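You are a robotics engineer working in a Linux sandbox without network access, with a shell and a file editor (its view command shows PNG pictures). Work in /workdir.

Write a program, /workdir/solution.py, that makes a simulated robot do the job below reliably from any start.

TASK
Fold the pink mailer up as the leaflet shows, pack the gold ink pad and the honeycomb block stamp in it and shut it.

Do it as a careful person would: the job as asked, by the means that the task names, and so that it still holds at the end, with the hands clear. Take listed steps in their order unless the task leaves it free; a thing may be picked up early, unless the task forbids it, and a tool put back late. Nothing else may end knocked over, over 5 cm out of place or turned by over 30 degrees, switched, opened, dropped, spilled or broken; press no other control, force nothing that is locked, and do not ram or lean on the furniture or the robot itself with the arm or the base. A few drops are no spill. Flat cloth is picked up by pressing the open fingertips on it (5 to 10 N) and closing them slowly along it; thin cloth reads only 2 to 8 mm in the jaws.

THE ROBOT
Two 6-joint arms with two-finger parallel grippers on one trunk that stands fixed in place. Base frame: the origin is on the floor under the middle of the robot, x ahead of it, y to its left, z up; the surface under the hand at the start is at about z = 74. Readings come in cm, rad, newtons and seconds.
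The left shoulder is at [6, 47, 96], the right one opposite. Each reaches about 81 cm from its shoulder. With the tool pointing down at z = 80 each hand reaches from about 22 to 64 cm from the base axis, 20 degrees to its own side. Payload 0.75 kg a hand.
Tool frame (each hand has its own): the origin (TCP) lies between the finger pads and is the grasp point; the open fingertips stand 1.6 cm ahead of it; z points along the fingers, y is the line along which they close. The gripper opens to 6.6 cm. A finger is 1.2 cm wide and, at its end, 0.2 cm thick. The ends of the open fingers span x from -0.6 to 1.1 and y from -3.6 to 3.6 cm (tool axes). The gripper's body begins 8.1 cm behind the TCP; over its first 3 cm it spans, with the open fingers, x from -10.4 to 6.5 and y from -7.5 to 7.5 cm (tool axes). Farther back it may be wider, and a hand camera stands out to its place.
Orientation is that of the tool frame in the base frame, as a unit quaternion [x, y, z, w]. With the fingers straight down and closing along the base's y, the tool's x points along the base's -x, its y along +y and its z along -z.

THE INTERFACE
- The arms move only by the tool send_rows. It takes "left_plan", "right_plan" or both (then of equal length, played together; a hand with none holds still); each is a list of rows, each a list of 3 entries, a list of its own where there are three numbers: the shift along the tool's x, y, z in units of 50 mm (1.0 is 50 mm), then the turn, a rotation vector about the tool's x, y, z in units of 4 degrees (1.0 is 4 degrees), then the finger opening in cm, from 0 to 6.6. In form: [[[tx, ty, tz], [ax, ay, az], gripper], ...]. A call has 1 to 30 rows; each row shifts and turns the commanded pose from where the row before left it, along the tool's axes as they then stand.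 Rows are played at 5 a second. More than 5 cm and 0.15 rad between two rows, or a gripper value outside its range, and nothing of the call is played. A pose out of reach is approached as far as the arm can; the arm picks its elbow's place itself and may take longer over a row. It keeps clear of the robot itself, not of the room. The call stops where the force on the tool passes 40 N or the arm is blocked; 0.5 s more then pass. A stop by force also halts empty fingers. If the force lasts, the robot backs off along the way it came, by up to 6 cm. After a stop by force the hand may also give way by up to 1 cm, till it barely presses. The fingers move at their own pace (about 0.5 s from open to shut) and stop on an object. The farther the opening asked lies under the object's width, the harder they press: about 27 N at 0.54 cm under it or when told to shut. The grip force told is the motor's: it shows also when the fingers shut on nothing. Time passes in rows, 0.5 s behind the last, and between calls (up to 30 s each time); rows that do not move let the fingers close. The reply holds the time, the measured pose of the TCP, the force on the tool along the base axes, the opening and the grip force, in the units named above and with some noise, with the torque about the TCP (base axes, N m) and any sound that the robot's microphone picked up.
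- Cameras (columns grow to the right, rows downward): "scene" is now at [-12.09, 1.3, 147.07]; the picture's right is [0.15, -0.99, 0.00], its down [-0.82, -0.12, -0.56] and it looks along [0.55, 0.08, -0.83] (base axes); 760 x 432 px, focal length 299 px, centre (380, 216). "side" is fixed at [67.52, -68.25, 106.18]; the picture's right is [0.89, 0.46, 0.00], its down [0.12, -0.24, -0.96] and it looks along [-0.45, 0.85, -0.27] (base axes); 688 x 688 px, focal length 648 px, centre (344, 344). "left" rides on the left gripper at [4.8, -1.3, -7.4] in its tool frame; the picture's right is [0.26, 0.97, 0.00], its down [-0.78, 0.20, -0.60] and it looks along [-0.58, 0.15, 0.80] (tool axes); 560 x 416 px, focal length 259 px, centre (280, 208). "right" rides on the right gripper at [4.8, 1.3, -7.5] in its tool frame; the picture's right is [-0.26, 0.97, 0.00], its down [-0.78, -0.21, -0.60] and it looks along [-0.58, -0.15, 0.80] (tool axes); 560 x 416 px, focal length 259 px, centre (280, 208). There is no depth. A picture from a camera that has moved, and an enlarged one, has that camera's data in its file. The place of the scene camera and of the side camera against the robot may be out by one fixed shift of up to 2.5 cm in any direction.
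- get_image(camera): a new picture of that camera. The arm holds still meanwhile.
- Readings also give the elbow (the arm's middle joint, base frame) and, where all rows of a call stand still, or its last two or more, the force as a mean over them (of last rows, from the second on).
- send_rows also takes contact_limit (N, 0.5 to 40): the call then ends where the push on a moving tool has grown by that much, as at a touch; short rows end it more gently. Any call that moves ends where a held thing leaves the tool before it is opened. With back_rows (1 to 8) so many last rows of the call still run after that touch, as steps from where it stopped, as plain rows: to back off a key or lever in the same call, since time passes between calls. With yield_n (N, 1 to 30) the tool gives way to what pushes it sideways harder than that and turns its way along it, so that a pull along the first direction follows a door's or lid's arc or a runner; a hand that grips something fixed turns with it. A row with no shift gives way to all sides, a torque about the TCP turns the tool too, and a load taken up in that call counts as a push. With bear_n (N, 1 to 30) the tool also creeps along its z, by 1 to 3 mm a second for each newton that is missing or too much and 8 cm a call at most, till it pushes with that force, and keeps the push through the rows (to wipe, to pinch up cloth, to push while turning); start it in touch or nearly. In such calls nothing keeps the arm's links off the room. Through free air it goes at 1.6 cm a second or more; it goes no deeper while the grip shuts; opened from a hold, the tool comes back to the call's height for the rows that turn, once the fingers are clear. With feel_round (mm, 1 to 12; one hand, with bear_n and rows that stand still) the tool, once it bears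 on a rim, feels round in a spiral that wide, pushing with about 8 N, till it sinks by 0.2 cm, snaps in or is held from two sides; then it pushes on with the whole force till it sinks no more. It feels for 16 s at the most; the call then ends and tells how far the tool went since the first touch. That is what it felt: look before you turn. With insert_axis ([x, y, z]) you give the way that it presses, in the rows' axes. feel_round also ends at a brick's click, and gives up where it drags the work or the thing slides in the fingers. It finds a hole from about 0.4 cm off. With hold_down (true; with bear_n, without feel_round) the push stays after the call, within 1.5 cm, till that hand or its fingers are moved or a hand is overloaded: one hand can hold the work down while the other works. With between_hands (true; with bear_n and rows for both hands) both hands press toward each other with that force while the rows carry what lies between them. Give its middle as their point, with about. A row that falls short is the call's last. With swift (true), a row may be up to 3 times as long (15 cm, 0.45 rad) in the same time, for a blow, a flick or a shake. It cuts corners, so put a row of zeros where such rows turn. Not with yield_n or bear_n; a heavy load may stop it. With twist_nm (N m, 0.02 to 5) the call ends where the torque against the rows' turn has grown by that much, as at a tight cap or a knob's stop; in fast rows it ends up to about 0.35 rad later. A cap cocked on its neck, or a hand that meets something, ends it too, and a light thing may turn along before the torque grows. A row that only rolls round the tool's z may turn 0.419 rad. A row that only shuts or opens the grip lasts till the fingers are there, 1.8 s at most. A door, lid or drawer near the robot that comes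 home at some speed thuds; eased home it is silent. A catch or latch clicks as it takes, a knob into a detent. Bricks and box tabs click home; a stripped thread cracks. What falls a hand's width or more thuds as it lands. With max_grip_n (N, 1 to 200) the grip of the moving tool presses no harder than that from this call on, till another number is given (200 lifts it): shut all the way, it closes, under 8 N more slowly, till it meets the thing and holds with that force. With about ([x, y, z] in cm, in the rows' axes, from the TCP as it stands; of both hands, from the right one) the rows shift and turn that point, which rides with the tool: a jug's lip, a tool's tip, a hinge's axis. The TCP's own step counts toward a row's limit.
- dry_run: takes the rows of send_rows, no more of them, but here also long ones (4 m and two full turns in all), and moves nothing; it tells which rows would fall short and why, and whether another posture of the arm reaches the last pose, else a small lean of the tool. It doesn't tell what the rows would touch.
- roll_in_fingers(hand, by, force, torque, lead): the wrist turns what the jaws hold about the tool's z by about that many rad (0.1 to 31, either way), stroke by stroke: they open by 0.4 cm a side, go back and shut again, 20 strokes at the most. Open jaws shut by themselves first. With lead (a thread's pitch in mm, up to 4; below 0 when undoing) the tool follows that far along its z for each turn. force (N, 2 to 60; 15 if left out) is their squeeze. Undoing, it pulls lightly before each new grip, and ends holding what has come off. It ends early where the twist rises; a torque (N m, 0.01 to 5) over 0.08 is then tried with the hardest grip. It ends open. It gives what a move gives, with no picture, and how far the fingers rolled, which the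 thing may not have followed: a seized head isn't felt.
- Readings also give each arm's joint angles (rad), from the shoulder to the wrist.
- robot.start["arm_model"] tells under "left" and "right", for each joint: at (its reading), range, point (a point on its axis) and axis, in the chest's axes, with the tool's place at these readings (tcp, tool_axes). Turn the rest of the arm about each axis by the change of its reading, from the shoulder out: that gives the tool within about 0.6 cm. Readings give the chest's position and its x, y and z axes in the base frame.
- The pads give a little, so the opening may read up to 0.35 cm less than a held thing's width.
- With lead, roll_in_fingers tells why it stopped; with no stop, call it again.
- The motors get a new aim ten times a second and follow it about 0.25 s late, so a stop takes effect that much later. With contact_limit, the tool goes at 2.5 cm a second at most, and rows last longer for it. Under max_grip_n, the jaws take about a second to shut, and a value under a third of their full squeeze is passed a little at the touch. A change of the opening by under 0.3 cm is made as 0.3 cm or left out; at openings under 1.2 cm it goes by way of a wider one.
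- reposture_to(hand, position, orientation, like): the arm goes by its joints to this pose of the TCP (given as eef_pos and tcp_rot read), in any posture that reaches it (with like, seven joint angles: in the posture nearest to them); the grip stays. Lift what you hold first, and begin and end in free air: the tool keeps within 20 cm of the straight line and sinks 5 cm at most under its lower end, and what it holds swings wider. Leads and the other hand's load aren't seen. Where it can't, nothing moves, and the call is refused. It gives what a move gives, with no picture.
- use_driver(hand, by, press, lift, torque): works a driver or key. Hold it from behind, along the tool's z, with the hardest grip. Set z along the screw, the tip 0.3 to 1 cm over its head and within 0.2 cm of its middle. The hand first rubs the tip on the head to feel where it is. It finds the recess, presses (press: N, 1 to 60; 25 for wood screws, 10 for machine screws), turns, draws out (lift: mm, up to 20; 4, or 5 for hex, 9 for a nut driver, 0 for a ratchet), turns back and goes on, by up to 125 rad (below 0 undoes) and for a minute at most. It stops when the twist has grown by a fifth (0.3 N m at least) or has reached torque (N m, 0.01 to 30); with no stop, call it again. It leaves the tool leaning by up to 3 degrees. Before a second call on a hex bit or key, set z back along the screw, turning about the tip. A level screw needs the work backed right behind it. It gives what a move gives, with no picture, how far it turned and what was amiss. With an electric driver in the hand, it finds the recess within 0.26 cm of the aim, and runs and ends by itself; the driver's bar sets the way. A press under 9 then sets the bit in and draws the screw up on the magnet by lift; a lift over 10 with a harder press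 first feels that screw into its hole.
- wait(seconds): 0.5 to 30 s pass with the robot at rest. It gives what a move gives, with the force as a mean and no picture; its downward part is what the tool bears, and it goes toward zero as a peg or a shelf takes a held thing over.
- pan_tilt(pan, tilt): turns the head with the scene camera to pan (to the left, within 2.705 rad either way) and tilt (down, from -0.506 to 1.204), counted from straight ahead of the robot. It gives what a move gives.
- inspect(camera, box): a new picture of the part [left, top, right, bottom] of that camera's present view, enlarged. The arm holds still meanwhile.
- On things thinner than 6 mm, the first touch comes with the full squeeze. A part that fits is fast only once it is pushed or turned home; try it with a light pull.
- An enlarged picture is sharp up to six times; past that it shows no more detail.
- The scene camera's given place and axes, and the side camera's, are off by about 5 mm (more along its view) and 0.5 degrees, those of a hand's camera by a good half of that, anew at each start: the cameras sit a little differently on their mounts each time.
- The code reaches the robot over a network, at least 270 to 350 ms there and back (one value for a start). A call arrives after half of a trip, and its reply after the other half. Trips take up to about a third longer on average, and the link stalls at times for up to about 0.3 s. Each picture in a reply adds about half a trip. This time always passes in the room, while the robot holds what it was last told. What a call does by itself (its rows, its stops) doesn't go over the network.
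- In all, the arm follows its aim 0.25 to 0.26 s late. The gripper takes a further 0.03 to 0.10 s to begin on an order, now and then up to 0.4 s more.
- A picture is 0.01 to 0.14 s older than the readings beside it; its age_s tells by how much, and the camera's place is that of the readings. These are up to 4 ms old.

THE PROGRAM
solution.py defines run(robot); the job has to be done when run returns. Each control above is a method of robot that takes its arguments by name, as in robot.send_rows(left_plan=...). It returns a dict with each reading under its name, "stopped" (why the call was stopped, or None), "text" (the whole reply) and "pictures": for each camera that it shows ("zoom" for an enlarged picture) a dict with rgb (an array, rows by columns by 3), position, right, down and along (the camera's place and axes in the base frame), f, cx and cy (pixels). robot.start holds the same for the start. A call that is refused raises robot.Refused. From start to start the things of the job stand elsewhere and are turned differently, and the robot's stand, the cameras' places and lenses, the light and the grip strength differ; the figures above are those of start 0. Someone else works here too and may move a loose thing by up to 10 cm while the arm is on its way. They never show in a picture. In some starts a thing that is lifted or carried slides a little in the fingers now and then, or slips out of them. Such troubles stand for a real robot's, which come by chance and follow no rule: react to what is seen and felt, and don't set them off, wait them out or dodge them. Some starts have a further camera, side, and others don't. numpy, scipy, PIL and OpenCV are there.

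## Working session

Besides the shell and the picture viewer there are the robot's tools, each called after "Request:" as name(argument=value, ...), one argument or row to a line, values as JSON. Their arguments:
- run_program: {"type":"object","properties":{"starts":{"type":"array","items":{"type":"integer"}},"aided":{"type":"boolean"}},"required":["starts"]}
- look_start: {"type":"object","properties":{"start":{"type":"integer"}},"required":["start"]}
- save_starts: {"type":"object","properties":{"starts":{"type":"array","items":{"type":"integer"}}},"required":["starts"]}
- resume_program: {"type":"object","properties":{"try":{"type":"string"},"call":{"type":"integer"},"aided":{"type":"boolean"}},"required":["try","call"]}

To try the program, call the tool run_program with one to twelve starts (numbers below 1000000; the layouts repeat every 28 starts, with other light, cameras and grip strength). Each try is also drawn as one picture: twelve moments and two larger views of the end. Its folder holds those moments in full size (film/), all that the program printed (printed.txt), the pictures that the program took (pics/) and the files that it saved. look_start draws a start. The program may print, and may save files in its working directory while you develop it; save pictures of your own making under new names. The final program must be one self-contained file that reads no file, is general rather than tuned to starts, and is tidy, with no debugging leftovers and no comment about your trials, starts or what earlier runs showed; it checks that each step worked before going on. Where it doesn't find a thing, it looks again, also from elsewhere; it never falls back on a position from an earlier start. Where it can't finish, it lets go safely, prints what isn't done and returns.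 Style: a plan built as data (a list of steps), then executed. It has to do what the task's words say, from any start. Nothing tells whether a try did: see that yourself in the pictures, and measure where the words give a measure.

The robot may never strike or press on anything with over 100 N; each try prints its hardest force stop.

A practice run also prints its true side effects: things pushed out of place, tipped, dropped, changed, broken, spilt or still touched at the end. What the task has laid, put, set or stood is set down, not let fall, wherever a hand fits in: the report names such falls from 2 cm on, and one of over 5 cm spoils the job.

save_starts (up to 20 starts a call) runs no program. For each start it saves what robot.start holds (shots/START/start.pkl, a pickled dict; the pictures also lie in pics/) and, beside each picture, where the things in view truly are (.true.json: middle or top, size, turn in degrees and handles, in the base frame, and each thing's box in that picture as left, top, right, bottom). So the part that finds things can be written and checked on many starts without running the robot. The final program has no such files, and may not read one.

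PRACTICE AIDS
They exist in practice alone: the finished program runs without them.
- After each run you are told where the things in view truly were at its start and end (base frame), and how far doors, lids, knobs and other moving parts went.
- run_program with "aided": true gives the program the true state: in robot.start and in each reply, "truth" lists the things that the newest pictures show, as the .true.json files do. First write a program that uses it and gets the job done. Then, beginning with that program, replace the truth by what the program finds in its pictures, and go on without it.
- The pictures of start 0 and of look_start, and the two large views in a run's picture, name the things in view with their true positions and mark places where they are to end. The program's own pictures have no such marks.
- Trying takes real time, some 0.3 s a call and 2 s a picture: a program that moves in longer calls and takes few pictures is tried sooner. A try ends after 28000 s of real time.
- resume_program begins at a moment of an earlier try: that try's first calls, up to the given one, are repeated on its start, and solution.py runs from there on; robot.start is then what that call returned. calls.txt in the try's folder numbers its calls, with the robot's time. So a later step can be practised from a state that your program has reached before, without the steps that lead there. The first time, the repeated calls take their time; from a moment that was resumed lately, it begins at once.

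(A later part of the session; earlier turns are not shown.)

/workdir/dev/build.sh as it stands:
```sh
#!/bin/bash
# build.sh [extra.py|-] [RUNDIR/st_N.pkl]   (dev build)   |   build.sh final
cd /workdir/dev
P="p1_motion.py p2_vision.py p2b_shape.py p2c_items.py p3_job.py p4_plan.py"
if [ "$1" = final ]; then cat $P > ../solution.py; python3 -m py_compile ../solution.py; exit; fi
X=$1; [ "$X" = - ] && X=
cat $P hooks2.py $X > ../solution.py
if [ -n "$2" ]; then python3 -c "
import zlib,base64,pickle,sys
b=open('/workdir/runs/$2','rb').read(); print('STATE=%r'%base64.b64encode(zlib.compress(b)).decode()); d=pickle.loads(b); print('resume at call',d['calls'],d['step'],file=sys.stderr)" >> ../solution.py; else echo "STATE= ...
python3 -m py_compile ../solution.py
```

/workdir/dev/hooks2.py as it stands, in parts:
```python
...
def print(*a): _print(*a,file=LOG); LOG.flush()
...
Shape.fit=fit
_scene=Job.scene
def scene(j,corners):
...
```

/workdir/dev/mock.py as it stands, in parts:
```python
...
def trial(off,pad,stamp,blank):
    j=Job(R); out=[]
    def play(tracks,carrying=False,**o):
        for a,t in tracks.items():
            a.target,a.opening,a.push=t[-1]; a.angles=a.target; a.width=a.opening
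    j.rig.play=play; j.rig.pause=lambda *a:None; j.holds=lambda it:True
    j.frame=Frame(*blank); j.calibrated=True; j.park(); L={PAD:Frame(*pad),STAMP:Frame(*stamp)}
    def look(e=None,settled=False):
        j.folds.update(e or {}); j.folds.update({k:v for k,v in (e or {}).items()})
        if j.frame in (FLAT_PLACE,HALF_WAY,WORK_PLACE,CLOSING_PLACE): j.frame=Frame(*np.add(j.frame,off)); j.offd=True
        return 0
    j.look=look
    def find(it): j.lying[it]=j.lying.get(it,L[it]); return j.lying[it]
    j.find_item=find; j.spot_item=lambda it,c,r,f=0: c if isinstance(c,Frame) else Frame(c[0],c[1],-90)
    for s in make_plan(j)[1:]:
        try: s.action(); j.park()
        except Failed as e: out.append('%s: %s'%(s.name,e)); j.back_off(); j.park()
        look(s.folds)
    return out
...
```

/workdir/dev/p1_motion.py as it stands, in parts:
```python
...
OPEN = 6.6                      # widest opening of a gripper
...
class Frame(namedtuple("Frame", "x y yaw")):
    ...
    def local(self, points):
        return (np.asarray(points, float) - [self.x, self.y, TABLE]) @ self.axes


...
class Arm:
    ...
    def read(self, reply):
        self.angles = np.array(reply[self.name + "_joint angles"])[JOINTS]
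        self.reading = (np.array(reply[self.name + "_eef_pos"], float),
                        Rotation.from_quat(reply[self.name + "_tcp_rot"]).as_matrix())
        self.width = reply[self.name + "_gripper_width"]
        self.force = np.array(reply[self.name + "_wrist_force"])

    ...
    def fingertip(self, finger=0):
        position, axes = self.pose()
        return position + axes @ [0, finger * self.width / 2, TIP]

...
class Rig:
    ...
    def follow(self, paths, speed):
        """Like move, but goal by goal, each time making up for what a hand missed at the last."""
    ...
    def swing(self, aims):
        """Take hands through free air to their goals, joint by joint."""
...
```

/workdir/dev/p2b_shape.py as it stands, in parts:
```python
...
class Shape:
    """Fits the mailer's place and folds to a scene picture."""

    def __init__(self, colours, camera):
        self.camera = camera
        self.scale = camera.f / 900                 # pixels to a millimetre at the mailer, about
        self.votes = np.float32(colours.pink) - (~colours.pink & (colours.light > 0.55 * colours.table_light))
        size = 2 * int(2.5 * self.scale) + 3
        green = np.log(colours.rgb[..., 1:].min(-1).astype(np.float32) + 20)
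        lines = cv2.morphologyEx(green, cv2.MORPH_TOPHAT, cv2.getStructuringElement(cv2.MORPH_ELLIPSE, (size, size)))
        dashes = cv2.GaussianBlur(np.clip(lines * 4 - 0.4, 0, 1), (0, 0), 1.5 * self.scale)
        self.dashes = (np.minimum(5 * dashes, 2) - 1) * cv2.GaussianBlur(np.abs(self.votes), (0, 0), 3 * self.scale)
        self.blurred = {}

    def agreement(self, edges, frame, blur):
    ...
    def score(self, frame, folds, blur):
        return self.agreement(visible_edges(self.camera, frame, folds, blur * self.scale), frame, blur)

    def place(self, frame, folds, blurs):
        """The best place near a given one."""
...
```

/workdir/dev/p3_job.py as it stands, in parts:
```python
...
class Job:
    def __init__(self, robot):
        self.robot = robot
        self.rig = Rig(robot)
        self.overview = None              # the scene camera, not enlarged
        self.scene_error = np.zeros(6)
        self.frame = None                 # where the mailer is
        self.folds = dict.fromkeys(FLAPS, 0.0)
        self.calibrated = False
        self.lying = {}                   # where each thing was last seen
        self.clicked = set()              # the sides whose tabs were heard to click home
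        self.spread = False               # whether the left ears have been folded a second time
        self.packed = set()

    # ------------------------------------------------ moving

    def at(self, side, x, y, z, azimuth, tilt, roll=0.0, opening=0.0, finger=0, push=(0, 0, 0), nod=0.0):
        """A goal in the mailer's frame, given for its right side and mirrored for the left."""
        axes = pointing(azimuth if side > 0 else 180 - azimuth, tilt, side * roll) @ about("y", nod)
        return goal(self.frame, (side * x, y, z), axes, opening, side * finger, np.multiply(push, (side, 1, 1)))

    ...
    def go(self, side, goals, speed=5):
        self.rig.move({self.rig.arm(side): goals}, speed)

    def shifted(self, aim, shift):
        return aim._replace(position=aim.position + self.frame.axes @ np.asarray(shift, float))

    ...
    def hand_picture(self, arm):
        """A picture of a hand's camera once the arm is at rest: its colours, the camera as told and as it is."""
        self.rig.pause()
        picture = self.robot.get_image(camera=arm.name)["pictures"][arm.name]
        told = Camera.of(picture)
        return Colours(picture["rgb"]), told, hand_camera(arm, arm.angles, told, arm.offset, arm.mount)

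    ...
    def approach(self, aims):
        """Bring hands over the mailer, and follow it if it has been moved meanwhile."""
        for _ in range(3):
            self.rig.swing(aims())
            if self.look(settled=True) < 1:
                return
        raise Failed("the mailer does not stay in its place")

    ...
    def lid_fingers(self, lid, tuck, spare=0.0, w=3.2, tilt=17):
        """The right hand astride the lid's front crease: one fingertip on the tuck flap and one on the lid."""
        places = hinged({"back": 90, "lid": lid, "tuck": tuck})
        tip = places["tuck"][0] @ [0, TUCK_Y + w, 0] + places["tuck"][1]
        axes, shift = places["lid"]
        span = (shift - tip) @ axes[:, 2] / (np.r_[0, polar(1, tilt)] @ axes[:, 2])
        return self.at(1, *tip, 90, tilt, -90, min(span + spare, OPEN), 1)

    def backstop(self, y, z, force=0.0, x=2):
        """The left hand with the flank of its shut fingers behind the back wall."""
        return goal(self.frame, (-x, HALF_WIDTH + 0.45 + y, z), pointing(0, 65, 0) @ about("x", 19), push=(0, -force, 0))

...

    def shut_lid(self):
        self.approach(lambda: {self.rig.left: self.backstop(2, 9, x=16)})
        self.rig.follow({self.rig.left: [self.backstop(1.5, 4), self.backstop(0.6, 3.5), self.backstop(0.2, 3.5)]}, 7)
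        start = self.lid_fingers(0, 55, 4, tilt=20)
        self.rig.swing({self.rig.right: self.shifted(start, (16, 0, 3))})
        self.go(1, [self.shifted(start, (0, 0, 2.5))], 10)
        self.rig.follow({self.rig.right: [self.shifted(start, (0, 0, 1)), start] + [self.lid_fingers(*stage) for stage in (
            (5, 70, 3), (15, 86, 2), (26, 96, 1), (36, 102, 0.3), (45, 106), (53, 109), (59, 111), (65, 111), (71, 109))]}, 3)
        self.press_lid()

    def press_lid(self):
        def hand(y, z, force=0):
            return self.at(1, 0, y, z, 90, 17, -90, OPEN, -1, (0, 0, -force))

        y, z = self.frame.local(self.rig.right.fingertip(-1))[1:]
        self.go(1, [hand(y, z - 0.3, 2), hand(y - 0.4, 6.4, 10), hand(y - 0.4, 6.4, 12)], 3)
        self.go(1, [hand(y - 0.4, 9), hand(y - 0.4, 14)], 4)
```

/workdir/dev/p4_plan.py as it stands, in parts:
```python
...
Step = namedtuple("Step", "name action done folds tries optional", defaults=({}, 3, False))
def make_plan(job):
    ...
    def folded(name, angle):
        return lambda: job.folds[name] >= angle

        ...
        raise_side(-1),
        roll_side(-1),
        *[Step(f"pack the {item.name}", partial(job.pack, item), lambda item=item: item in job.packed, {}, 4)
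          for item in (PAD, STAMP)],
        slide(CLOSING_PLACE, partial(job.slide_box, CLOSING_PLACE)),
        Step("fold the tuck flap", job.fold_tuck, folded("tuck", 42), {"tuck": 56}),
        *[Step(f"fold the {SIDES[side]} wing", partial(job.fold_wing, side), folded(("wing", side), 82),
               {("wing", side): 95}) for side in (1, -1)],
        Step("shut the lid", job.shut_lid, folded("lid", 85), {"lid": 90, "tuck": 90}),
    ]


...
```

```bash
cd /workdir/dev; python3 - <<'E'
s=open('p2b_shape.py').read()
s=s.replace('''    """Fits the mailer's place and folds to a scene picture."""

    def __init__(self, colours, camera):
        self.camera = camera
        self.scale = camera.f / 900                 # pixels to a millimetre at the mailer, about
''','''    """Fits the mailer's place and folds to a picture taken from about that distance."""

    def __init__(self, colours, camera, distance=90.0):
        self.camera = camera
        self.scale = camera.f / distance / 10       # pixels to a millimetre at the mailer
''')
open('p2b_shape.py','w').write(s)
s=open('p3_job.py').read()
s=s.replace("""        self.packed = set()
""","""        self.packed = set()
        self.shut = False
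""")
a=s.index("    def shut_lid(self):")
s=s[:a]+'''    def shut_lid(self):
        """Bend the tuck flap in and take the lid down with it, while the left hand backs the box."""
        self.approach(lambda: {self.rig.left: self.backstop(2, 9, x=16)})
        self.rig.follow({self.rig.left: [self.backstop(1.5, 4), self.backstop(0.6, 3.5), self.backstop(0.2, 3.5)]}, 7)
        rest = self.folds["lid"] if self.folds["lid"] > 15 else 0
        start = self.lid_fingers(rest, 55, 4, tilt=20)
        self.rig.swing({self.rig.right: self.shifted(start, (16, 0, 3))})
        self.go(1, [self.shifted(start, (0, 0, 2.5))], 10)
        path = [self.lid_fingers(max(lid, rest), tuck, spare) for lid, tuck, spare in (
            (5, 70, 3), (15, 86, 2), (26, 96, 1), (36, 102, 0.3), (45, 106, 0), (53, 109, 0), (59, 111, 0), (65, 111, 0),
            (71, 109, 0))]
        self.rig.follow({self.rig.right: [self.shifted(start, (0, 0, 1)), start, *path]}, 3)
        self.press_lid(*self.frame.local(self.rig.right.fingertip(-1))[1:])

    def press_lid(self, y, z):
        """Press the lid down with the farther fingertip, from this place over it."""
        def hand(y, z, force=0):
            return self.at(1, 0, y, z, 90, 17, -90, OPEN, -1, (0, 0, -force))

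        self.go(1, [hand(y, z - 0.3, 2), hand(y - 0.4, 6.4, 10), hand(y - 0.4, 6.4, 12)], 3)
        self.go(1, [hand(y - 0.4, 9), hand(y - 0.4, 14)], 4)

    def check_lid(self):
        """Look at the box from its side, where it shows if the lid stands ajar; if so, press it once more."""
        self.approach(lambda: {self.rig.right: self.at(1, 16, -1, 11, 180, 58, 180, OPEN)})
        colours, _, camera = self.hand_picture(self.rig.right)
        shape, folds = Shape(colours, camera, 27), {**self.folds, "lid": 90, "tuck": 90}
        frame = shape.place(self.frame, folds, (3, 1.5))
        self.shut = shape.best(frame, folds, [{"lid": angle} for angle in range(90, 59, -2)], 1.5)["lid"] >= 86
        if not self.shut:
            self.rig.swing({self.rig.right: self.at(1, 0, 0, 14, 90, 17, -90, OPEN, -1)})
            self.press_lid(0, 12)
'''
open('p3_job.py','w').write(s)
s=open('p4_plan.py').read()
s=s.replace("""folded("lid", 85), {"lid": 90, "tuck": 90}),
""","""folded("lid", 68), {"lid": 90, "tuck": 90}),
        Step("see that the lid is down", job.check_lid, lambda: job.shut),
""")
open('p4_plan.py','w').write(s)
s=open('hooks2.py').read()
s=s.replace("_scene=Job.scene","""_best=Shape.best
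def best(S,frame,folds,choices,blur,doubt=np.inf):
    r=_best(S,frame,folds,choices,blur,doubt)
    if len(choices)==16: print('  ! side lid',r['lid'],np.round(np.subtract(frame,JOB.frame),1),[int(S.score(frame,{**folds,**c},blur)) for c in choices[:9]])
    return r
Shape.best=best
_scene=Job.scene""")
open('hooks2.py','w').write(s)
E
cat > x13.py <<'E'
FROM='see that the lid is down'
E
./build.sh x13.py 070_start3/st_993.pkl
```

```text
resume at call 993 shut the lid
```

Request:
resume_program(
  try="070_start3",
  call=993,
  aided=true,
)

```text
start 3: the program ran to its end; ended at 1412 s after 10 calls; force stops 0; side effects: none; picture: runs/071_start3/film.png
truly, at the start (base frame, cm): pink mailer middle [29.5, 0.7, 74.1], turned -120.0 degrees; gold ink pad middle [39.5, 32.0, 74.9], turned 152.0 degrees; pink mailer inside top [29.8, 0.5, 74.3], turned -120.0 degrees; honeycomb block stamp middle [36.8, -35.5, 74.9], turned -96.0 degrees; pink mailer right lid wing middle [39.8, -17.2, 74.1], turned to 0.0 degrees (shut 90.0, open 0.0); pink mailer right back ear middle [31.4, -13.8, 74.1], turned to 0.0 degrees (shut 90.0, open 0.0); pink mailer lid middle [44.9, -8.1, 74.1], turned to -0.0 degrees (shut 90.0, open 0.0); pink mailer left front ear middle [27.6, 15.2, 74.1], turned to -0.0 degrees (shut 90.0, open 0.0); pink mailer left outer wall middle [35.6, 11.5, 74.1], turned to -0.0 degrees (shut 90.0, open 0.0); pink mailer left wall top middle [37.3, 14.4, 74.1], turned to 0.0 degrees (shut 90.0, open 0.0); pink mailer back wall middle [37.3, -3.7, 74.1], turned to -0.0 degrees (shut 90.0, open 0.0); pink mailer left inner wall middle [39.0, 17.3, 74.1], turned to 0.0 degrees (shut 90.0, open 0.0); pink mailer tuck flap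 middle [52.2, -12.3, 74.1], turned to -0.0 degrees (shut 90.0, open 0.0); pink mailer right outer wall middle [23.3, -10.1, 74.1], turned to -0.0 degrees (shut 90.0, open 0.0); pink mailer right wall top middle [21.7, -13.0, 74.1], turned to 0.0 degrees (shut 90.0, open 0.0); pink mailer right inner wall middle [20.0, -15.9, 74.1], turned to 0.0 degrees (shut 90.0, open 0.0)
truly, at the end (base frame, cm): pink mailer middle [35.8, -1.6, 74.1], turned -86.0 degrees; gold ink pad middle [35.8, 1.7, 75.2], turned 95.0 degrees; honeycomb block stamp middle [36.7, -4.9, 75.2], turned -85.0 degrees; pink mailer right wall top middle [36.4, -10.6, 80.3], turned to 80.6 degrees (shut 90.0, open 0.0); pink mailer right front ear middle [33.1, -10.8, 77.1], turned to 89.5 degrees (shut 90.0, open 0.0); pink mailer right outer wall middle [36.4, -10.9, 77.2], turned to 89.6 degrees (shut 90.0, open 0.0); pink mailer right inner wall middle [36.4, -10.2, 77.4], turned to 98.6 degrees (shut 90.0, open 0.0); pink mailer left wall top middle [35.2, 7.4, 80.3], turned to 82.3 degrees (shut 90.0, open 0.0); pink mailer right lid wing middle [36.4, -9.6, 77.8], turned to 94.0 degrees (shut 90.0, open 0.0); pink mailer left outer wall middle [35.2, 7.7, 77.2], turned to 89.6 degrees (shut 90.0, open 0.0); pink mailer left front ear middle [31.9, 7.2, 77.1], turned to 89.5 degrees (shut 90.0, open 0.0); pink mailer left inner wall middle [35.2, 7.0, 77.3], turned to 97.0 degrees (shut 90.0, open 0.0); pink mailer left lid wing middle [35.3, 6.4, 77.8], turned to 94.3 degrees (shut 90.0, open 0.0); pink mailer left back ear middle [38.4, 7.6, 77.0], turned to 89.5 degrees (shut 90.0, open 0.0); napkin middle [58.0, 56.1, 76.7], its own corners [[47.9, 66.7, 78.5], [51.7, 53.0, 74.0], [67.2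, 46.6, 74.8], [73.1, 54.7, 75.5]], 23% lying open; pink mailer lid middle [35.8, -1.6, 80.0], turned to 91.1 degrees (shut 90.0, open 0.0)
truly, parts that move: pink mailer right lid wing turns from 90 (shut) to 0 (open) degrees: 0 at the start, -4.2 to 172 on the way, 94 at the end; pink mailer right back ear turns from 90 (shut) to 0 (open) degrees: 0 at the start, 0 to 0 on the way, 0 at the end; pink mailer lid turns from 90 (shut) to 0 (open) degrees: -0 at the start, -3.5 to 91.1 on the way, 91.1 at the end; pink mailer left front ear turns from 90 (shut) to 0 (open) degrees: -0 at the start, -0 to 149.5 on the way, 89.5 at the end; pink mailer left outer wall turns from 90 (shut) to 0 (open) degrees: -0 at the start, -0.1 to 90.4 on the way, 89.6 at the end; pink mailer left wall top turns from 90 (shut) to 0 (open) degrees: 0 at the start, 0 to 98.6 on the way, 82.3 at the end; pink mailer back wall turns from 90 (shut) to 0 (open) degrees: -0 at the start, -0 to 91.3 on the way, 91.2 at the end; pink mailer left inner wall turns from 90 (shut) to 0 (open) degrees: 0 at the start, 0 to 106 on the way, 97 at the end
ALL DONE | repeated: []
```

```bash
cd /workdir/dev; cat ../runs/071_start3/dev.txt | cut -c1-200; ls ../runs/071_start3/pics
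```

```text
STEP 993 see that the lid is down
 LOOK. 996 q0.42 [ 35.8  -1.4 -86.3] err [-0.  -0.   0.2]  MISFIT lid 74/91 tuck 55/88 Rfe 75/89
  ! side lid 90 [0.1 0.  0. ] [7, 2, -17, -16, -16, -14, -15, -15, -15]
 LOOK 1003 q0.43 [ 35.7  -1.4 -86.4] err [-0.1 -0.   0.2]  MISFIT lid 74/91 Rfe 75/89
1060_zoom.json
1060_zoom.png
1063_zoom.json
1063_zoom.png
1065_right.json
1065_right.png
1070_zoom.json
1070_zoom.png
```

```bash
cd /workdir/dev; python3 -c "
import cv2,numpy as np
a=cv2.imread('../runs/071_start3/pics/1065_right.png'); b=cv2.imread('../runs/071_start3/pics/1070_zoom.png')
a=cv2.resize(a,None,fx=1.5,fy=1.5); b=cv2.resize(b,(int(b.shape[1]*a.shape[0]/b.shape[0]),a.shape[0]))
cv2.imwrite('m1.png',np.hstack([a,b]))"
```

```text
(no output)
```

View /workdir/dev/m1.png

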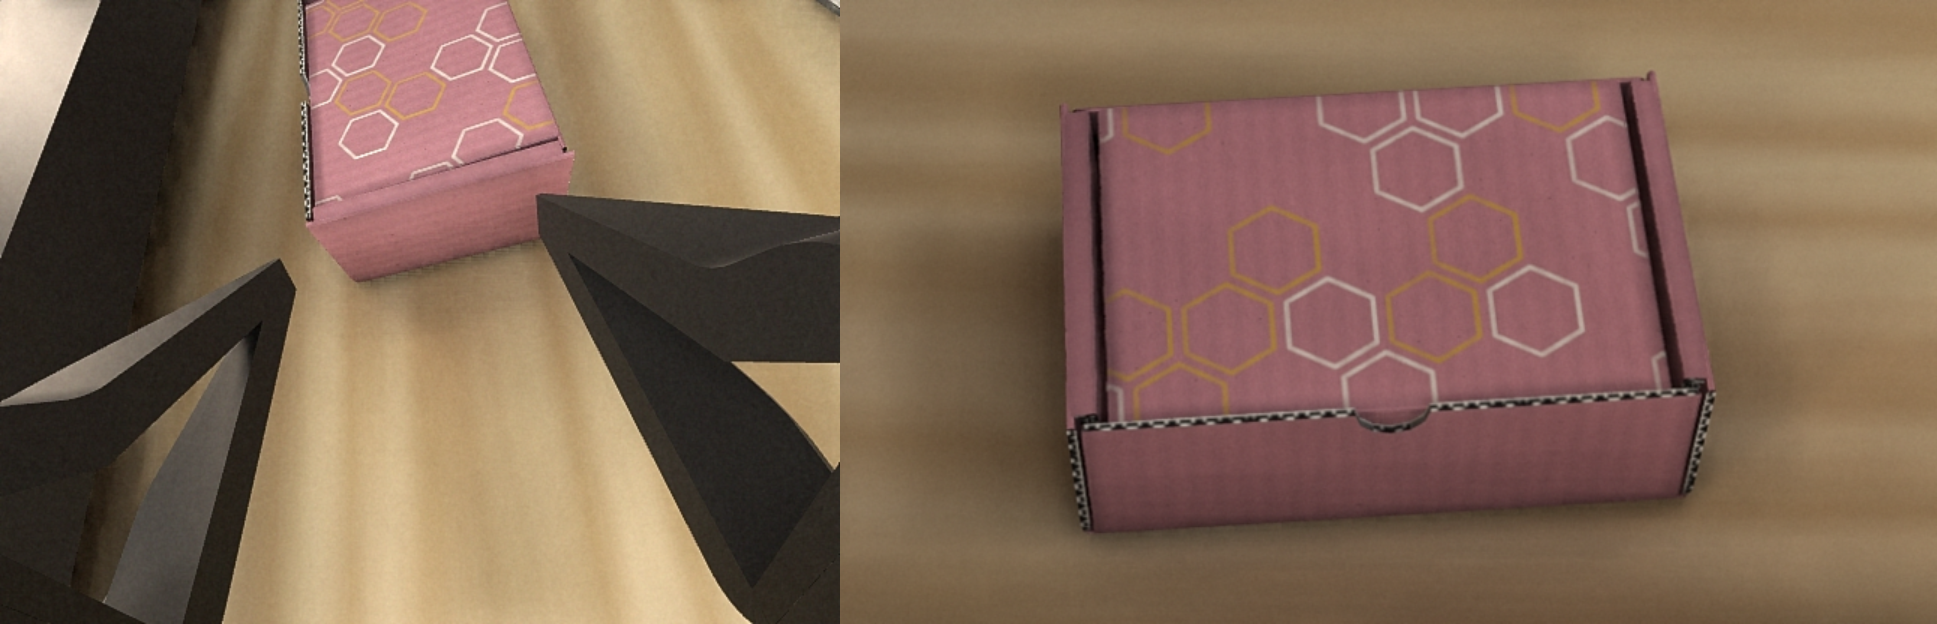

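```bash
cd /workdir/dev; sed -i 's/self.at(1, 16, -1, 11, 180, 58, 180, OPEN)/self.at(1, 16, -1, 11, 180, 58, 0, OPEN)/' p3_job.py; ./build.sh -; sed -i 's/j.find_item=find;/j.find_item=find; j.check_lid=lambda:j.rig.swing({j.rig.right:j.at(1,16,-1,11,180,58,0,OPEN)});/' mock.py; python3 mock.py 1
```

```text
0 (0, 0, 0) []
1 (2, 0, 5) []
2 (-2, 0, -5) []
3 (2, 2, -5) ['shut the lid: the right hand cannot reach [43.  0. 97.]']
4 (-2, -2, 5) []
5 (0, 2, 5) []
6 (0, -2, -5) []
```

Request:
run_program(
  starts=[0,1,2,4,5,6],
  aided=true,
)

```text
start 0: the program ran to its end; ended at 209 s after 138 calls; force stops 0; side effects: none; picture: runs/072_start0/film.png
truly, at the start (base frame, cm): pink mailer middle [25.8, 13.6, 74.1], turned -64.0 degrees; gold ink pad middle [34.8, 40.5, 74.9], turned 41.0 degrees; pink mailer inside top [26.1, 13.8, 74.3], turned -64.0 degrees; honeycomb block stamp middle [31.3, -25.3, 74.9], turned 76.0 degrees; pink mailer right wall top middle [32.8, -0.5, 74.1], turned to 0.0 degrees (shut 90.0, open 0.0); pink mailer right inner wall middle [34.2, -3.5, 74.1], turned to 0.0 degrees (shut 90.0, open 0.0); pink mailer right outer wall middle [31.3, 2.5, 74.1], turned to -0.0 degrees (shut 90.0, open 0.0); pink mailer right front ear middle [23.0, -0.7, 74.1], turned to -0.0 degrees (shut 90.0, open 0.0); pink mailer right back ear middle [38.8, 7.1, 74.1], turned to 0.0 degrees (shut 90.0, open 0.0); pink mailer left lid wing middle [37.1, 30.9, 74.1], turned to 0.0 degrees (shut 90.0, open 0.0); pink mailer front wall middle [17.8, 9.7, 74.1], turned to 0.0 degrees (shut 90.0, open 0.0); pink mailer left back ear middle [28.5, 27.9, 74.1], turned to 0.0 degrees (shut 90.0, open 0.0); pink mailer back wall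 middle [33.8, 17.6, 74.1], turned to -0.0 degrees (shut 90.0, open 0.0); pink mailer right lid wing middle [46.4, 12.1, 74.1], turned to 0.0 degrees (shut 90.0, open 0.0); pink mailer tuck flap middle [49.2, 25.2, 74.1], turned to -0.0 degrees (shut 90.0, open 0.0); napkin middle [58.0, 61.1, 76.7], its own corners [[47.9, 71.7, 78.5], [51.7, 58.0, 74.0], [67.2, 51.6, 74.8], [73.1, 59.7, 75.5]], 23% lying open
truly, at the end (base frame, cm): pink mailer middle [25.8, 13.6, 74.1], turned -64.0 degrees; gold ink pad middle [34.8, 40.5, 74.9], turned 41.0 degrees; pink mailer inside top [26.1, 13.8, 74.3], turned -64.0 degrees; honeycomb block stamp middle [31.3, -25.3, 74.9], turned 76.0 degrees; pink mailer left back ear middle [28.5, 27.9, 74.1], turned to 0.0 degrees (shut 90.0, open 0.0); pink mailer left lid wing middle [37.1, 30.9, 74.1], turned to 0.0 degrees (shut 90.0, open 0.0); pink mailer left inner wall middle [17.3, 30.8, 74.1], turned to 0.0 degrees (shut 90.0, open 0.0); pink mailer left wall top middle [18.8, 27.8, 74.1], turned to 0.0 degrees (shut 90.0, open 0.0); pink mailer left outer wall middle [20.3, 24.7, 74.1], turned to -0.0 degrees (shut 90.0, open 0.0); pink mailer lid middle [41.7, 21.5, 74.1], turned to -0.0 degrees (shut 90.0, open 0.0); pink mailer back wall middle [33.8, 17.6, 74.1], turned to -0.0 degrees (shut 90.0, open 0.0); pink mailer tuck flap middle [49.2, 25.2, 74.1], turned to -0.0 degrees (shut 90.0, open 0.0); pink mailer left front ear middle [12.7, 20.1, 74.1], turned to -0.0 degrees (shut 90.0, open 0.0); pink mailer front wall middle [17.8, 9.7, 74.1], turned to 0.0 degrees (shut 90.0, open 0.0); pink mailer right lid wing middle [46.4, 12.1, 74.1], turned to 0.0 degrees (shut 90.0, open 0.0); pink mailer right back ear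 middle [38.8, 7.1, 74.1], turned to 0.0 degrees (shut 90.0, open 0.0)
truly, parts that move: pink mailer right wall top turns from 90 (shut) to 0 (open) degrees: 0 at the start, 0 to 0 on the way, 0 at the end; pink mailer right inner wall turns from 90 (shut) to 0 (open) degrees: 0 at the start, 0 to 0 on the way, 0 at the end; pink mailer right outer wall turns from 90 (shut) to 0 (open) degrees: -0 at the start, -0 to -0 on the way, -0 at the end; pink mailer right front ear turns from 90 (shut) to 0 (open) degrees: -0 at the start, -0 to -0 on the way, -0 at the end; pink mailer right back ear turns from 90 (shut) to 0 (open) degrees: 0 at the start, 0 to 0 on the way, 0 at the end; pink mailer left lid wing turns from 90 (shut) to 0 (open) degrees: 0 at the start, 0 to 0 on the way, 0 at the end; pink mailer front wall turns from 90 (shut) to 0 (open) degrees: 0 at the start, 0 to 0 on the way, 0 at the end; pink mailer left back ear turns from 90 (shut) to 0 (open) degrees: 0 at the start, 0 to 0 on the way, 0 at the end
UNDONE: calibrate arms and cameras | repeated: [['calibrate arms and cameras', 3]]

start 1: the program ran to its end; ended at 292 s after 197 calls; force stops 0; side effects: none; picture: runs/072_start1/film.png
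truly, at the start (base frame, cm): pink mailer middle [29.4, 6.6, 74.1], turned -91.0 degrees; gold ink pad middle [40.6, 30.8, 74.9], turned -169.0 degrees; pink mailer inside top [29.8, 6.6, 74.3], turned -91.0 degrees; honeycomb block stamp middle [33.1, -26.1, 74.9], turned -55.0 degrees; pink mailer right inner wall middle [29.2, -12.5, 74.1], turned to 0.0 degrees (shut 90.0, open 0.0); pink mailer right wall top middle [29.2, -9.1, 74.1], turned to 0.0 degrees (shut 90.0, open 0.0); pink mailer right outer wall middle [29.2, -5.8, 74.1], turned to -0.0 degrees (shut 90.0, open 0.0); pink mailer right back ear middle [38.0, -5.1, 74.1], turned to 0.0 degrees (shut 90.0, open 0.0); pink mailer right front ear middle [20.4, -4.9, 74.1], turned to -0.0 degrees (shut 90.0, open 0.0); pink mailer right lid wing middle [47.1, -4.0, 74.1], turned to 0.0 degrees (shut 90.0, open 0.0); pink mailer back wall middle [38.3, 6.5, 74.1], turned to -0.0 degrees (shut 90.0, open 0.0); pink mailer left lid wing middle [47.3, 16.9, 74.1], turned to 0.0 degrees (shut 90.0, open 0.0); pink mailer left back ear middle [38.3, 18.2, 74.1], turned to 0.0 degrees (shut 90.0, open 0.0); pink mailer left inner wall middle [29.6, 25.8, 74.1], turned to 0.0 degrees (shut 90.0, open 0.0); pink mailer lid middle [47.1, 6.5, 74.1], turned to -0.0 degrees (shut 90.0, open 0.0); pink mailer front wall middle [20.4, 6.7, 74.1], turned to 0.0 degrees (shut 90.0, open 0.0)
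truly, at the end (base frame, cm): pink mailer middle [29.4, 6.6, 74.1], turned -91.0 degrees; gold ink pad middle [35.8, 37.3, 74.9], turned 105.0 degrees; pink mailer inside top [29.8, 6.6, 74.3], turned -91.0 degrees; honeycomb block stamp middle [33.1, -26.1, 74.9], turned -55.0 degrees; pink mailer left inner wall middle [29.6, 25.8, 74.1], turned to 0.0 degrees (shut 90.0, open 0.0); pink mailer left wall top middle [29.5, 22.4, 74.1], turned to 0.0 degrees (shut 90.0, open 0.0); pink mailer left outer wall middle [29.5, 19.0, 74.1], turned to -0.0 degrees (shut 90.0, open 0.0); pink mailer left back ear middle [38.3, 18.2, 74.1], turned to 0.0 degrees (shut 90.0, open 0.0); pink mailer left front ear middle [20.7, 18.3, 74.1], turned to -0.0 degrees (shut 90.0, open 0.0); pink mailer right inner wall middle [29.2, -12.5, 74.1], turned to 0.0 degrees (shut 90.0, open 0.0); pink mailer left lid wing middle [47.3, 16.9, 74.1], turned to 0.0 degrees (shut 90.0, open 0.0); pink mailer right wall top middle [29.2, -9.1, 74.1], turned to 0.0 degrees (shut 90.0, open 0.0); pink mailer right outer wall middle [29.2, -5.8, 74.1], turned to -0.0 degrees (shut 90.0, open 0.0); pink mailer front wall middle [20.4, 6.7, 74.1], turned to 0.0 degrees (shut 90.0, open 0.0); pink mailer back wall middle [38.3, 6.5, 74.1], turned to -0.0 degrees (shut 90.0, open 0.0); pink mailer right back ear middle [38.0, -5.1, 74.1], turned to 0.0 degrees (shut 90.0, open 0.0)
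truly, parts that move: pink mailer right inner wall turns from 90 (shut) to 0 (open) degrees: 0 at the start, 0 to 0 on the way, 0 at the end; pink mailer right wall top turns from 90 (shut) to 0 (open) degrees: 0 at the start, 0 to 0 on the way, 0 at the end; pink mailer right outer wall turns from 90 (shut) to 0 (open) degrees: -0 at the start, -0 to -0 on the way, -0 at the end; pink mailer right back ear turns from 90 (shut) to 0 (open) degrees: 0 at the start, 0 to 0 on the way, 0 at the end; pink mailer right front ear turns from 90 (shut) to 0 (open) degrees: -0 at the start, -0 to -0 on the way, -0 at the end; pink mailer right lid wing turns from 90 (shut) to 0 (open) degrees: 0 at the start, 0 to 0 on the way, 0 at the end; pink mailer back wall turns from 90 (shut) to 0 (open) degrees: -0 at the start, -0 to -0 on the way, -0 at the end; pink mailer left lid wing turns from 90 (shut) to 0 (open) degrees: 0 at the start, 0 to 0 on the way, 0 at the end
UNDONE: move the honeycomb block stamp out of the way | repeated: [['move the honeycomb block stamp out of the way', 4]]

start 2: the program ran to its end; ended at 1298 s after 856 calls; force stops 0; side effects: none; picture: runs/072_start2/film.png
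truly, at the start (base frame, cm): pink mailer middle [35.4, 0.7, 74.1], turned -120.0 degrees; gold ink pad middle [45.2, 31.0, 74.9], turned -143.0 degrees; pink mailer inside top [35.8, 0.5, 74.3], turned -120.0 degrees; honeycomb block stamp middle [46.5, -35.9, 74.9], turned 25.0 degrees; pink mailer right back ear middle [37.1, -13.8, 74.1], turned to 0.0 degrees (shut 90.0, open 0.0); pink mailer right lid wing middle [45.5, -17.4, 74.1], turned to 0.0 degrees (shut 90.0, open 0.0); pink mailer back wall middle [43.1, -3.9, 74.1], turned to -0.0 degrees (shut 90.0, open 0.0); pink mailer right outer wall middle [29.1, -10.0, 74.1], turned to -0.0 degrees (shut 90.0, open 0.0); pink mailer right wall top middle [27.4, -12.9, 74.1], turned to 0.0 degrees (shut 90.0, open 0.0); pink mailer lid middle [50.7, -8.3, 74.1], turned to -0.0 degrees (shut 90.0, open 0.0); pink mailer right inner wall middle [25.7, -15.8, 74.1], turned to 0.0 degrees (shut 90.0, open 0.0); pink mailer tuck flap middle [58.0, -12.6, 74.1], turned to -0.0 degrees (shut 90.0, open 0.0); pink mailer left front ear middle [33.7, 15.2, 74.1], turned to -0.0 degrees (shut 90.0, open 0.0); pink mailer right front ear middle [21.9, -4.8, 74.1], turned to -0.0 degrees (shut 90.0, open 0.0); pink mailer front wall middle [27.7, 5.2, 74.1], turned to 0.0 degrees (shut 90.0, open 0.0); pink mailer left outer wall middle [41.7, 11.4, 74.1], turned to -0.0 degrees (shut 90.0, open 0.0)
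truly, at the end (base frame, cm): pink mailer middle [38.7, 1.5, 74.1], turned -93.0 degrees; gold ink pad middle [36.7, 27.9, 74.9], turned 88.0 degrees; pink mailer inside top [39.1, 1.5, 74.3], turned -93.0 degrees; honeycomb block stamp middle [46.5, -35.9, 74.9], turned 25.0 degrees; pink mailer left lid wing middle [45.4, 11.7, 86.1], turned to 0.7 degrees (shut 90.0, open 0.0); pink mailer right lid wing middle [44.5, -9.2, 86.1], turned to -3.1 degrees (shut 90.0, open 0.0); pink mailer left wall top middle [39.1, 10.5, 80.3], turned to 80.6 degrees (shut 90.0, open 0.0); pink mailer left front ear middle [35.8, 10.7, 77.1], turned to 89.5 degrees (shut 90.0, open 0.0); pink mailer left outer wall middle [39.2, 10.8, 77.2], turned to 89.6 degrees (shut 90.0, open 0.0); pink mailer right wall top middle [38.3, -7.5, 80.3], turned to 82.0 degrees (shut 90.0, open 0.0); pink mailer left inner wall middle [39.1, 10.1, 77.4], turned to 98.6 degrees (shut 90.0, open 0.0); pink mailer right front ear middle [35.0, -7.3, 77.1], turned to 89.5 degrees (shut 90.0, open 0.0); pink mailer right outer wall middle [38.3, -7.8, 77.2], turned to 89.6 degrees (shut 90.0, open 0.0); pink mailer left back ear middle [42.5, 10.3, 77.1], turned to 89.5 degrees (shut 90.0, open 0.0); pink mailer right inner wall middle [38.3, -7.1, 77.3], turned to 97.2 degrees (shut 90.0, open 0.0); pink mailer right back ear middle [41.6, -7.7, 77.1], turned to 89.5 degrees (shut 90.0, open 0.0)
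truly, parts that move: pink mailer right back ear turns from 90 (shut) to 0 (open) degrees: 0 at the start, -14.1 to 142.9 on the way, 89.5 at the end; pink mailer right lid wing turns from 90 (shut) to 0 (open) degrees: 0 at the start, -21.2 to 0.9 on the way, -3.1 at the end; pink mailer back wall turns from 90 (shut) to 0 (open) degrees: -0 at the start, -0 to 130.7 on the way, 88.8 at the end; pink mailer right outer wall turns from 90 (shut) to 0 (open) degrees: -0 at the start, -0 to 94.1 on the way, 89.6 at the end; pink mailer right wall top turns from 90 (shut) to 0 (open) degrees: 0 at the start, 0 to 98.6 on the way, 82 at the end; pink mailer lid turns from 90 (shut) to 0 (open) degrees: -0 at the start, -4 to 0.7 on the way, -0.3 at the end; pink mailer right inner wall turns from 90 (shut) to 0 (open) degrees: 0 at the start, 0 to 108.2 on the way, 97.2 at the end; pink mailer tuck flap turns from 90 (shut) to 0 (open) degrees: -0 at the start, -0 to -0 on the way, -0 at the end
UNDONE: pack the gold ink pad | repeated: [['slide the mailer to x = 27', 2], ['slide the mailer to x = 39', 2], ['pack the gold ink pad', 4]]

start 4: the program ran to its end; ended at 1067 s after 733 calls; force stops 0; side effects: none; picture: runs/072_start4/film.png
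truly, at the start (base frame, cm): pink mailer middle [30.9, 6.7, 74.1], turned -73.0 degrees; gold ink pad middle [40.7, 38.8, 74.9], turned 117.0 degrees; pink mailer inside top [31.2, 6.8, 74.3], turned -73.0 degrees; honeycomb block stamp middle [40.3, -26.8, 74.9], turned -157.0 degrees; pink mailer left back ear middle [35.8, 20.4, 74.1], turned to 0.0 degrees (shut 90.0, open 0.0); pink mailer left lid wing middle [44.8, 22.0, 74.1], turned to 0.0 degrees (shut 90.0, open 0.0); pink mailer left inner wall middle [25.2, 25.0, 74.1], turned to 0.0 degrees (shut 90.0, open 0.0); pink mailer left wall top middle [26.2, 21.8, 74.1], turned to 0.0 degrees (shut 90.0, open 0.0); pink mailer left outer wall middle [27.2, 18.6, 74.1], turned to -0.0 degrees (shut 90.0, open 0.0); pink mailer right front ear middle [25.9, -7.0, 74.1], turned to -0.0 degrees (shut 90.0, open 0.0); pink mailer right outer wall middle [34.6, -5.1, 74.1], turned to -0.0 degrees (shut 90.0, open 0.0); pink mailer right wall top middle [35.6, -8.3, 74.1], turned to 0.0 degrees (shut 90.0, open 0.0); pink mailer front wall middle [22.3, 4.1, 74.1], turned to 0.0 degrees (shut 90.0, open 0.0); pink mailer right inner wall middle [36.6, -11.5, 74.1], turned to 0.0 degrees (shut 90.0, open 0.0); pink mailer lid middle [47.8, 12.0, 74.1], turned to -0.0 degrees (shut 90.0, open 0.0); pink mailer back wall middle [39.4, 9.4, 74.1], turned to -0.0 degrees (shut 90.0, open 0.0)
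truly, at the end (base frame, cm): pink mailer middle [42.0, -2.4, 74.1], turned -79.0 degrees; gold ink pad middle [40.7, 38.8, 74.9], turned 117.0 degrees; pink mailer inside top [42.3, -2.3, 74.3], turned -79.0 degrees; honeycomb block stamp middle [35.6, -37.1, 74.9], turned -106.0 degrees; pink mailer right inner wall middle [44.6, -15.7, 81.3], turned to 60.5 degrees (shut 90.0, open 0.0); pink mailer left inner wall middle [38.2, 16.4, 74.3], turned to 0.0 degrees (shut 90.0, open 0.0); pink mailer right wall top middle [44.8, -16.4, 78.2], turned to 9.6 degrees (shut 90.0, open 0.0); pink mailer right front ear middle [39.2, -12.4, 77.9], turned to 83.3 degrees (shut 90.0, open 0.0); pink mailer left wall top middle [38.8, 13.1, 74.2], turned to 0.7 degrees (shut 90.0, open 0.0); pink mailer right outer wall middle [44.3, -13.9, 76.1], turned to 38.5 degrees (shut 90.0, open 0.0); pink mailer left lid wing middle [50.4, 10.0, 85.1], turned to 0.1 degrees (shut 90.0, open 0.0); pink mailer left front ear middle [35.0, 6.8, 77.7], turned to 59.1 degrees (shut 90.0, open 0.0); pink mailer left outer wall middle [39.5, 9.8, 74.2], turned to 0.6 degrees (shut 90.0, open 0.0); pink mailer left back ear middle [44.8, 8.8, 77.7], turned to 58.3 degrees (shut 90.0, open 0.0); pink mailer right back ear middle [48.5, -11.0, 77.8], turned to 73.3 degrees (shut 90.0, open 0.0); pink mailer right lid wing middle [54.6, -10.5, 85.0], turned to -3.6 degrees (shut 90.0, open 0.0)
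truly, parts that move: pink mailer left back ear turns from 90 (shut) to 0 (open) degrees: 0 at the start, -0.2 to 143.7 on the way, 58.3 at the end; pink mailer left lid wing turns from 90 (shut) to 0 (open) degrees: 0 at the start, 0 to 0.2 on the way, 0.1 at the end; pink mailer left inner wall turns from 90 (shut) to 0 (open) degrees: 0 at the start, -0.1 to 0 on the way, 0 at the end; pink mailer left wall top turns from 90 (shut) to 0 (open) degrees: 0 at the start, -0.1 to 0.7 on the way, 0.7 at the end; pink mailer left outer wall turns from 90 (shut) to 0 (open) degrees: -0 at the start, -0 to 3.5 on the way, 0.6 at the end; pink mailer right front ear turns from 90 (shut) to 0 (open) degrees: -0 at the start, -19.9 to 148.1 on the way, 83.3 at the end; pink mailer right outer wall turns from 90 (shut) to 0 (open) degrees: -0 at the start, -0 to 95.8 on the way, 38.5 at the end; pink mailer right wall top turns from 90 (shut) to 0 (open) degrees: 0 at the start, -2 to 62.6 on the way, 9.6 at the end
UNDONE: roll the right side over and lock it | repeated: [['slide the mailer to x = 39', 3], ['roll the right side over and lock it', 3]]

start 5: the program ran to its end; ended at 1213 s after 865 calls; force stops 0; side effects: none; picture: runs/072_start5/film.png
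truly, at the start (base frame, cm): pink mailer middle [29.3, 9.4, 74.1], turned -123.0 degrees; gold ink pad middle [36.3, 35.9, 74.9], turned -114.0 degrees; pink mailer inside top [29.7, 9.1, 74.3], turned -123.0 degrees; honeycomb block stamp middle [39.4, -25.8, 74.9], turned -63.0 degrees; pink mailer right back ear middle [30.3, -5.2, 74.1], turned to 0.0 degrees (shut 90.0, open 0.0); pink mailer right lid wing middle [38.5, -9.2, 74.1], turned to 0.0 degrees (shut 90.0, open 0.0); pink mailer back wall middle [36.8, 4.4, 74.1], turned to -0.0 degrees (shut 90.0, open 0.0); pink mailer lid middle [44.2, -0.4, 74.1], turned to -0.0 degrees (shut 90.0, open 0.0); pink mailer right outer wall middle [22.5, -1.0, 74.1], turned to -0.0 degrees (shut 90.0, open 0.0); pink mailer right wall top middle [20.7, -3.8, 74.1], turned to 0.0 degrees (shut 90.0, open 0.0); pink mailer right inner wall middle [18.8, -6.6, 74.1], turned to 0.0 degrees (shut 90.0, open 0.0); pink mailer tuck flap middle [51.2, -5.0, 74.1], turned to -0.0 degrees (shut 90.0, open 0.0); pink mailer left inner wall middle [39.8, 25.3, 74.1], turned to 0.0 degrees (shut 90.0, open 0.0); pink mailer left wall top middle [38.0, 22.5, 74.1], turned to 0.0 degrees (shut 90.0, open 0.0); pink mailer left front ear middle [28.3, 23.9, 74.1], turned to -0.0 degrees (shut 90.0, open 0.0); pink mailer left outer wall middle [36.1, 19.7, 74.1], turned to -0.0 degrees (shut 90.0, open 0.0)
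truly, at the end (base frame, cm): pink mailer middle [39.5, 1.2, 74.1], turned -90.0 degrees; gold ink pad middle [36.9, 27.3, 74.9], turned 90.0 degrees; pink mailer inside top [39.9, 1.2, 74.3], turned -90.0 degrees; honeycomb block stamp middle [35.9, -36.8, 74.9], turned -105.0 degrees; pink mailer left lid wing middle [45.6, 11.7, 86.1], turned to 1.2 degrees (shut 90.0, open 0.0); pink mailer left wall top middle [39.5, 10.2, 80.3], turned to 80.2 degrees (shut 90.0, open 0.0); pink mailer left front ear middle [36.1, 10.2, 77.1], turned to 89.5 degrees (shut 90.0, open 0.0); pink mailer left outer wall middle [39.5, 10.5, 77.2], turned to 89.6 degrees (shut 90.0, open 0.0); pink mailer right lid wing middle [46.0, -9.2, 86.1], turned to -8.3 degrees (shut 90.0, open 0.0); pink mailer left inner wall middle [39.5, 9.8, 77.4], turned to 99.0 degrees (shut 90.0, open 0.0); pink mailer right wall top middle [39.6, -7.8, 80.3], turned to 80.5 degrees (shut 90.0, open 0.0); pink mailer left back ear middle [42.8, 10.2, 77.1], turned to 89.5 degrees (shut 90.0, open 0.0); pink mailer right front ear middle [36.2, -7.8, 77.1], turned to 89.5 degrees (shut 90.0, open 0.0); pink mailer right outer wall middle [39.6, -8.2, 77.2], turned to 89.6 degrees (shut 90.0, open 0.0); pink mailer right inner wall middle [39.6, -7.5, 77.4], turned to 98.7 degrees (shut 90.0, open 0.0); pink mailer right back ear middle [42.9, -7.8, 77.1], turned to 89.5 degrees (shut 90.0, open 0.0)
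truly, parts that move: pink mailer right back ear turns from 90 (shut) to 0 (open) degrees: 0 at the start, -14.5 to 139.6 on the way, 89.5 at the end; pink mailer right lid wing turns from 90 (shut) to 0 (open) degrees: 0 at the start, -24.2 to 1.2 on the way, -8.3 at the end; pink mailer back wall turns from 90 (shut) to 0 (open) degrees: -0 at the start, -0 to 131 on the way, 88.8 at the end; pink mailer lid turns from 90 (shut) to 0 (open) degrees: -0 at the start, -5.7 to 0.9 on the way, -0 at the end; pink mailer right outer wall turns from 90 (shut) to 0 (open) degrees: -0 at the start, -0 to 96.6 on the way, 89.6 at the end; pink mailer right wall top turns from 90 (shut) to 0 (open) degrees: 0 at the start, 0 to 92.3 on the way, 80.5 at the end; pink mailer right inner wall turns from 90 (shut) to 0 (open) degrees: 0 at the start, 0 to 110.9 on the way, 98.7 at the end; pink mailer tuck flap turns from 90 (shut) to 0 (open) degrees: -0 at the start, -0 to -0 on the way, 0 at the end
UNDONE: pack the gold ink pad | repeated: [['slide the mailer to x = 27', 3], ['slide the mailer to x = 39', 2], ['pack the gold ink pad', 4]]

start 6: the program ran to its end; ended at 437 s after 323 calls; force stops 2, the hardest at 40 N; side effects: none; picture: runs/072_start6/film.png
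truly, at the start (base frame, cm): pink mailer middle [31.4, -5.1, 74.1], turned -81.0 degrees; gold ink pad middle [39.5, 25.4, 74.9], turned -138.0 degrees; pink mailer inside top [31.7, -5.0, 74.3], turned -81.0 degrees; honeycomb block stamp middle [42.8, -33.5, 74.9], turned 7.0 degrees; pink mailer right wall top middle [33.8, -20.7, 74.1], turned to 0.0 degrees (shut 90.0, open 0.0); pink mailer right outer wall middle [33.3, -17.3, 74.1], turned to -0.0 degrees (shut 90.0, open 0.0); pink mailer right back ear middle [41.9, -15.2, 74.1], turned to 0.0 degrees (shut 90.0, open 0.0); pink mailer right inner wall middle [34.3, -24.0, 74.1], turned to 0.0 degrees (shut 90.0, open 0.0); pink mailer left back ear middle [38.2, 7.8, 74.1], turned to 0.0 degrees (shut 90.0, open 0.0); pink mailer left outer wall middle [29.4, 7.1, 74.1], turned to -0.0 degrees (shut 90.0, open 0.0); pink mailer left wall top middle [28.9, 10.5, 74.1], turned to 0.0 degrees (shut 90.0, open 0.0); pink mailer left inner wall middle [28.4, 13.8, 74.1], turned to 0.0 degrees (shut 90.0, open 0.0); pink mailer right front ear middle [24.5, -17.9, 74.1], turned to -0.0 degrees (shut 90.0, open 0.0); pink mailer right lid wing middle [50.6, -12.6, 74.1], turned to 0.0 degrees (shut 90.0, open 0.0); pink mailer back wall middle [40.2, -3.7, 74.1], turned to -0.0 degrees (shut 90.0, open 0.0); pink mailer left lid wing middle [47.3, 8.0, 74.1], turned to 0.0 degrees (shut 90.0, open 0.0)
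truly, at the end (base frame, cm): pink mailer middle [24.3, 1.3, 74.1], turned -59.0 degrees; gold ink pad middle [35.6, 36.7, 74.9], turned 104.0 degrees; pink mailer inside top [24.6, 1.5, 74.3], turned -59.0 degrees; honeycomb block stamp middle [35.6, -36.7, 74.9], turned 74.0 degrees; pink mailer left lid wing middle [34.2, 19.5, 74.2], turned to 0.1 degrees (shut 90.0, open 0.0); pink mailer left back ear middle [25.9, 15.8, 74.2], turned to 0.3 degrees (shut 90.0, open 0.0); pink mailer right inner wall middle [34.1, -15.1, 74.2], turned to -0.0 degrees (shut 90.0, open 0.0); pink mailer left inner wall middle [14.5, 17.7, 74.2], turned to -0.0 degrees (shut 90.0, open 0.0); pink mailer right front ear middle [22.7, -13.2, 74.2], turned to 0.1 degrees (shut 90.0, open 0.0); pink mailer left wall top middle [16.2, 14.9, 74.2], turned to -0.0 degrees (shut 90.0, open 0.0); pink mailer right wall top middle [32.4, -12.2, 74.2], turned to -0.0 degrees (shut 90.0, open 0.0); pink mailer left outer wall middle [17.9, 12.0, 74.2], turned to 0.0 degrees (shut 90.0, open 0.0); pink mailer tuck flap middle [46.7, 14.8, 74.2], turned to -0.0 degrees (shut 90.0, open 0.0); napkin middle [58.0, 51.1, 76.7], its own corners [[47.9, 61.7, 78.5], [51.7, 48.0, 74.0], [67.2, 41.6, 74.8], [73.1, 49.7, 75.5]], 23% lying open; pink mailer lid middle [39.5, 10.5, 74.2], turned to -0.1 degrees (shut 90.0, open 0.0); pink mailer right outer wall middle [30.6, -9.3, 74.2], turned to 0.0 degrees (shut 90.0, open 0.0)
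truly, parts that move: pink mailer right wall top turns from 90 (shut) to 0 (open) degrees: 0 at the start, 0 to 0 on the way, -0 at the end; pink mailer right outer wall turns from 90 (shut) to 0 (open) degrees: -0 at the start, -0 to 0.4 on the way, 0 at the end; pink mailer right back ear turns from 90 (shut) to 0 (open) degrees: 0 at the start, -0.1 to 51 on the way, 47.4 at the end; pink mailer right inner wall turns from 90 (shut) to 0 (open) degrees: 0 at the start, 0 to 0 on the way, -0 at the end; pink mailer left back ear turns from 90 (shut) to 0 (open) degrees: 0 at the start, -0.1 to 0.3 on the way, 0.3 at the end; pink mailer left outer wall turns from 90 (shut) to 0 (open) degrees: -0 at the start, -0 to 0.4 on the way, 0 at the end; pink mailer left wall top turns from 90 (shut) to 0 (open) degrees: 0 at the start, 0 to 0 on the way, -0 at the end; pink mailer left inner wall turns from 90 (shut) to 0 (open) degrees: 0 at the start, 0 to 0 on the way, -0 at the end
UNDONE: lift the back wall | repeated: [['slide the mailer to x = 27', 2], ['lift the back wall', 4]]
```

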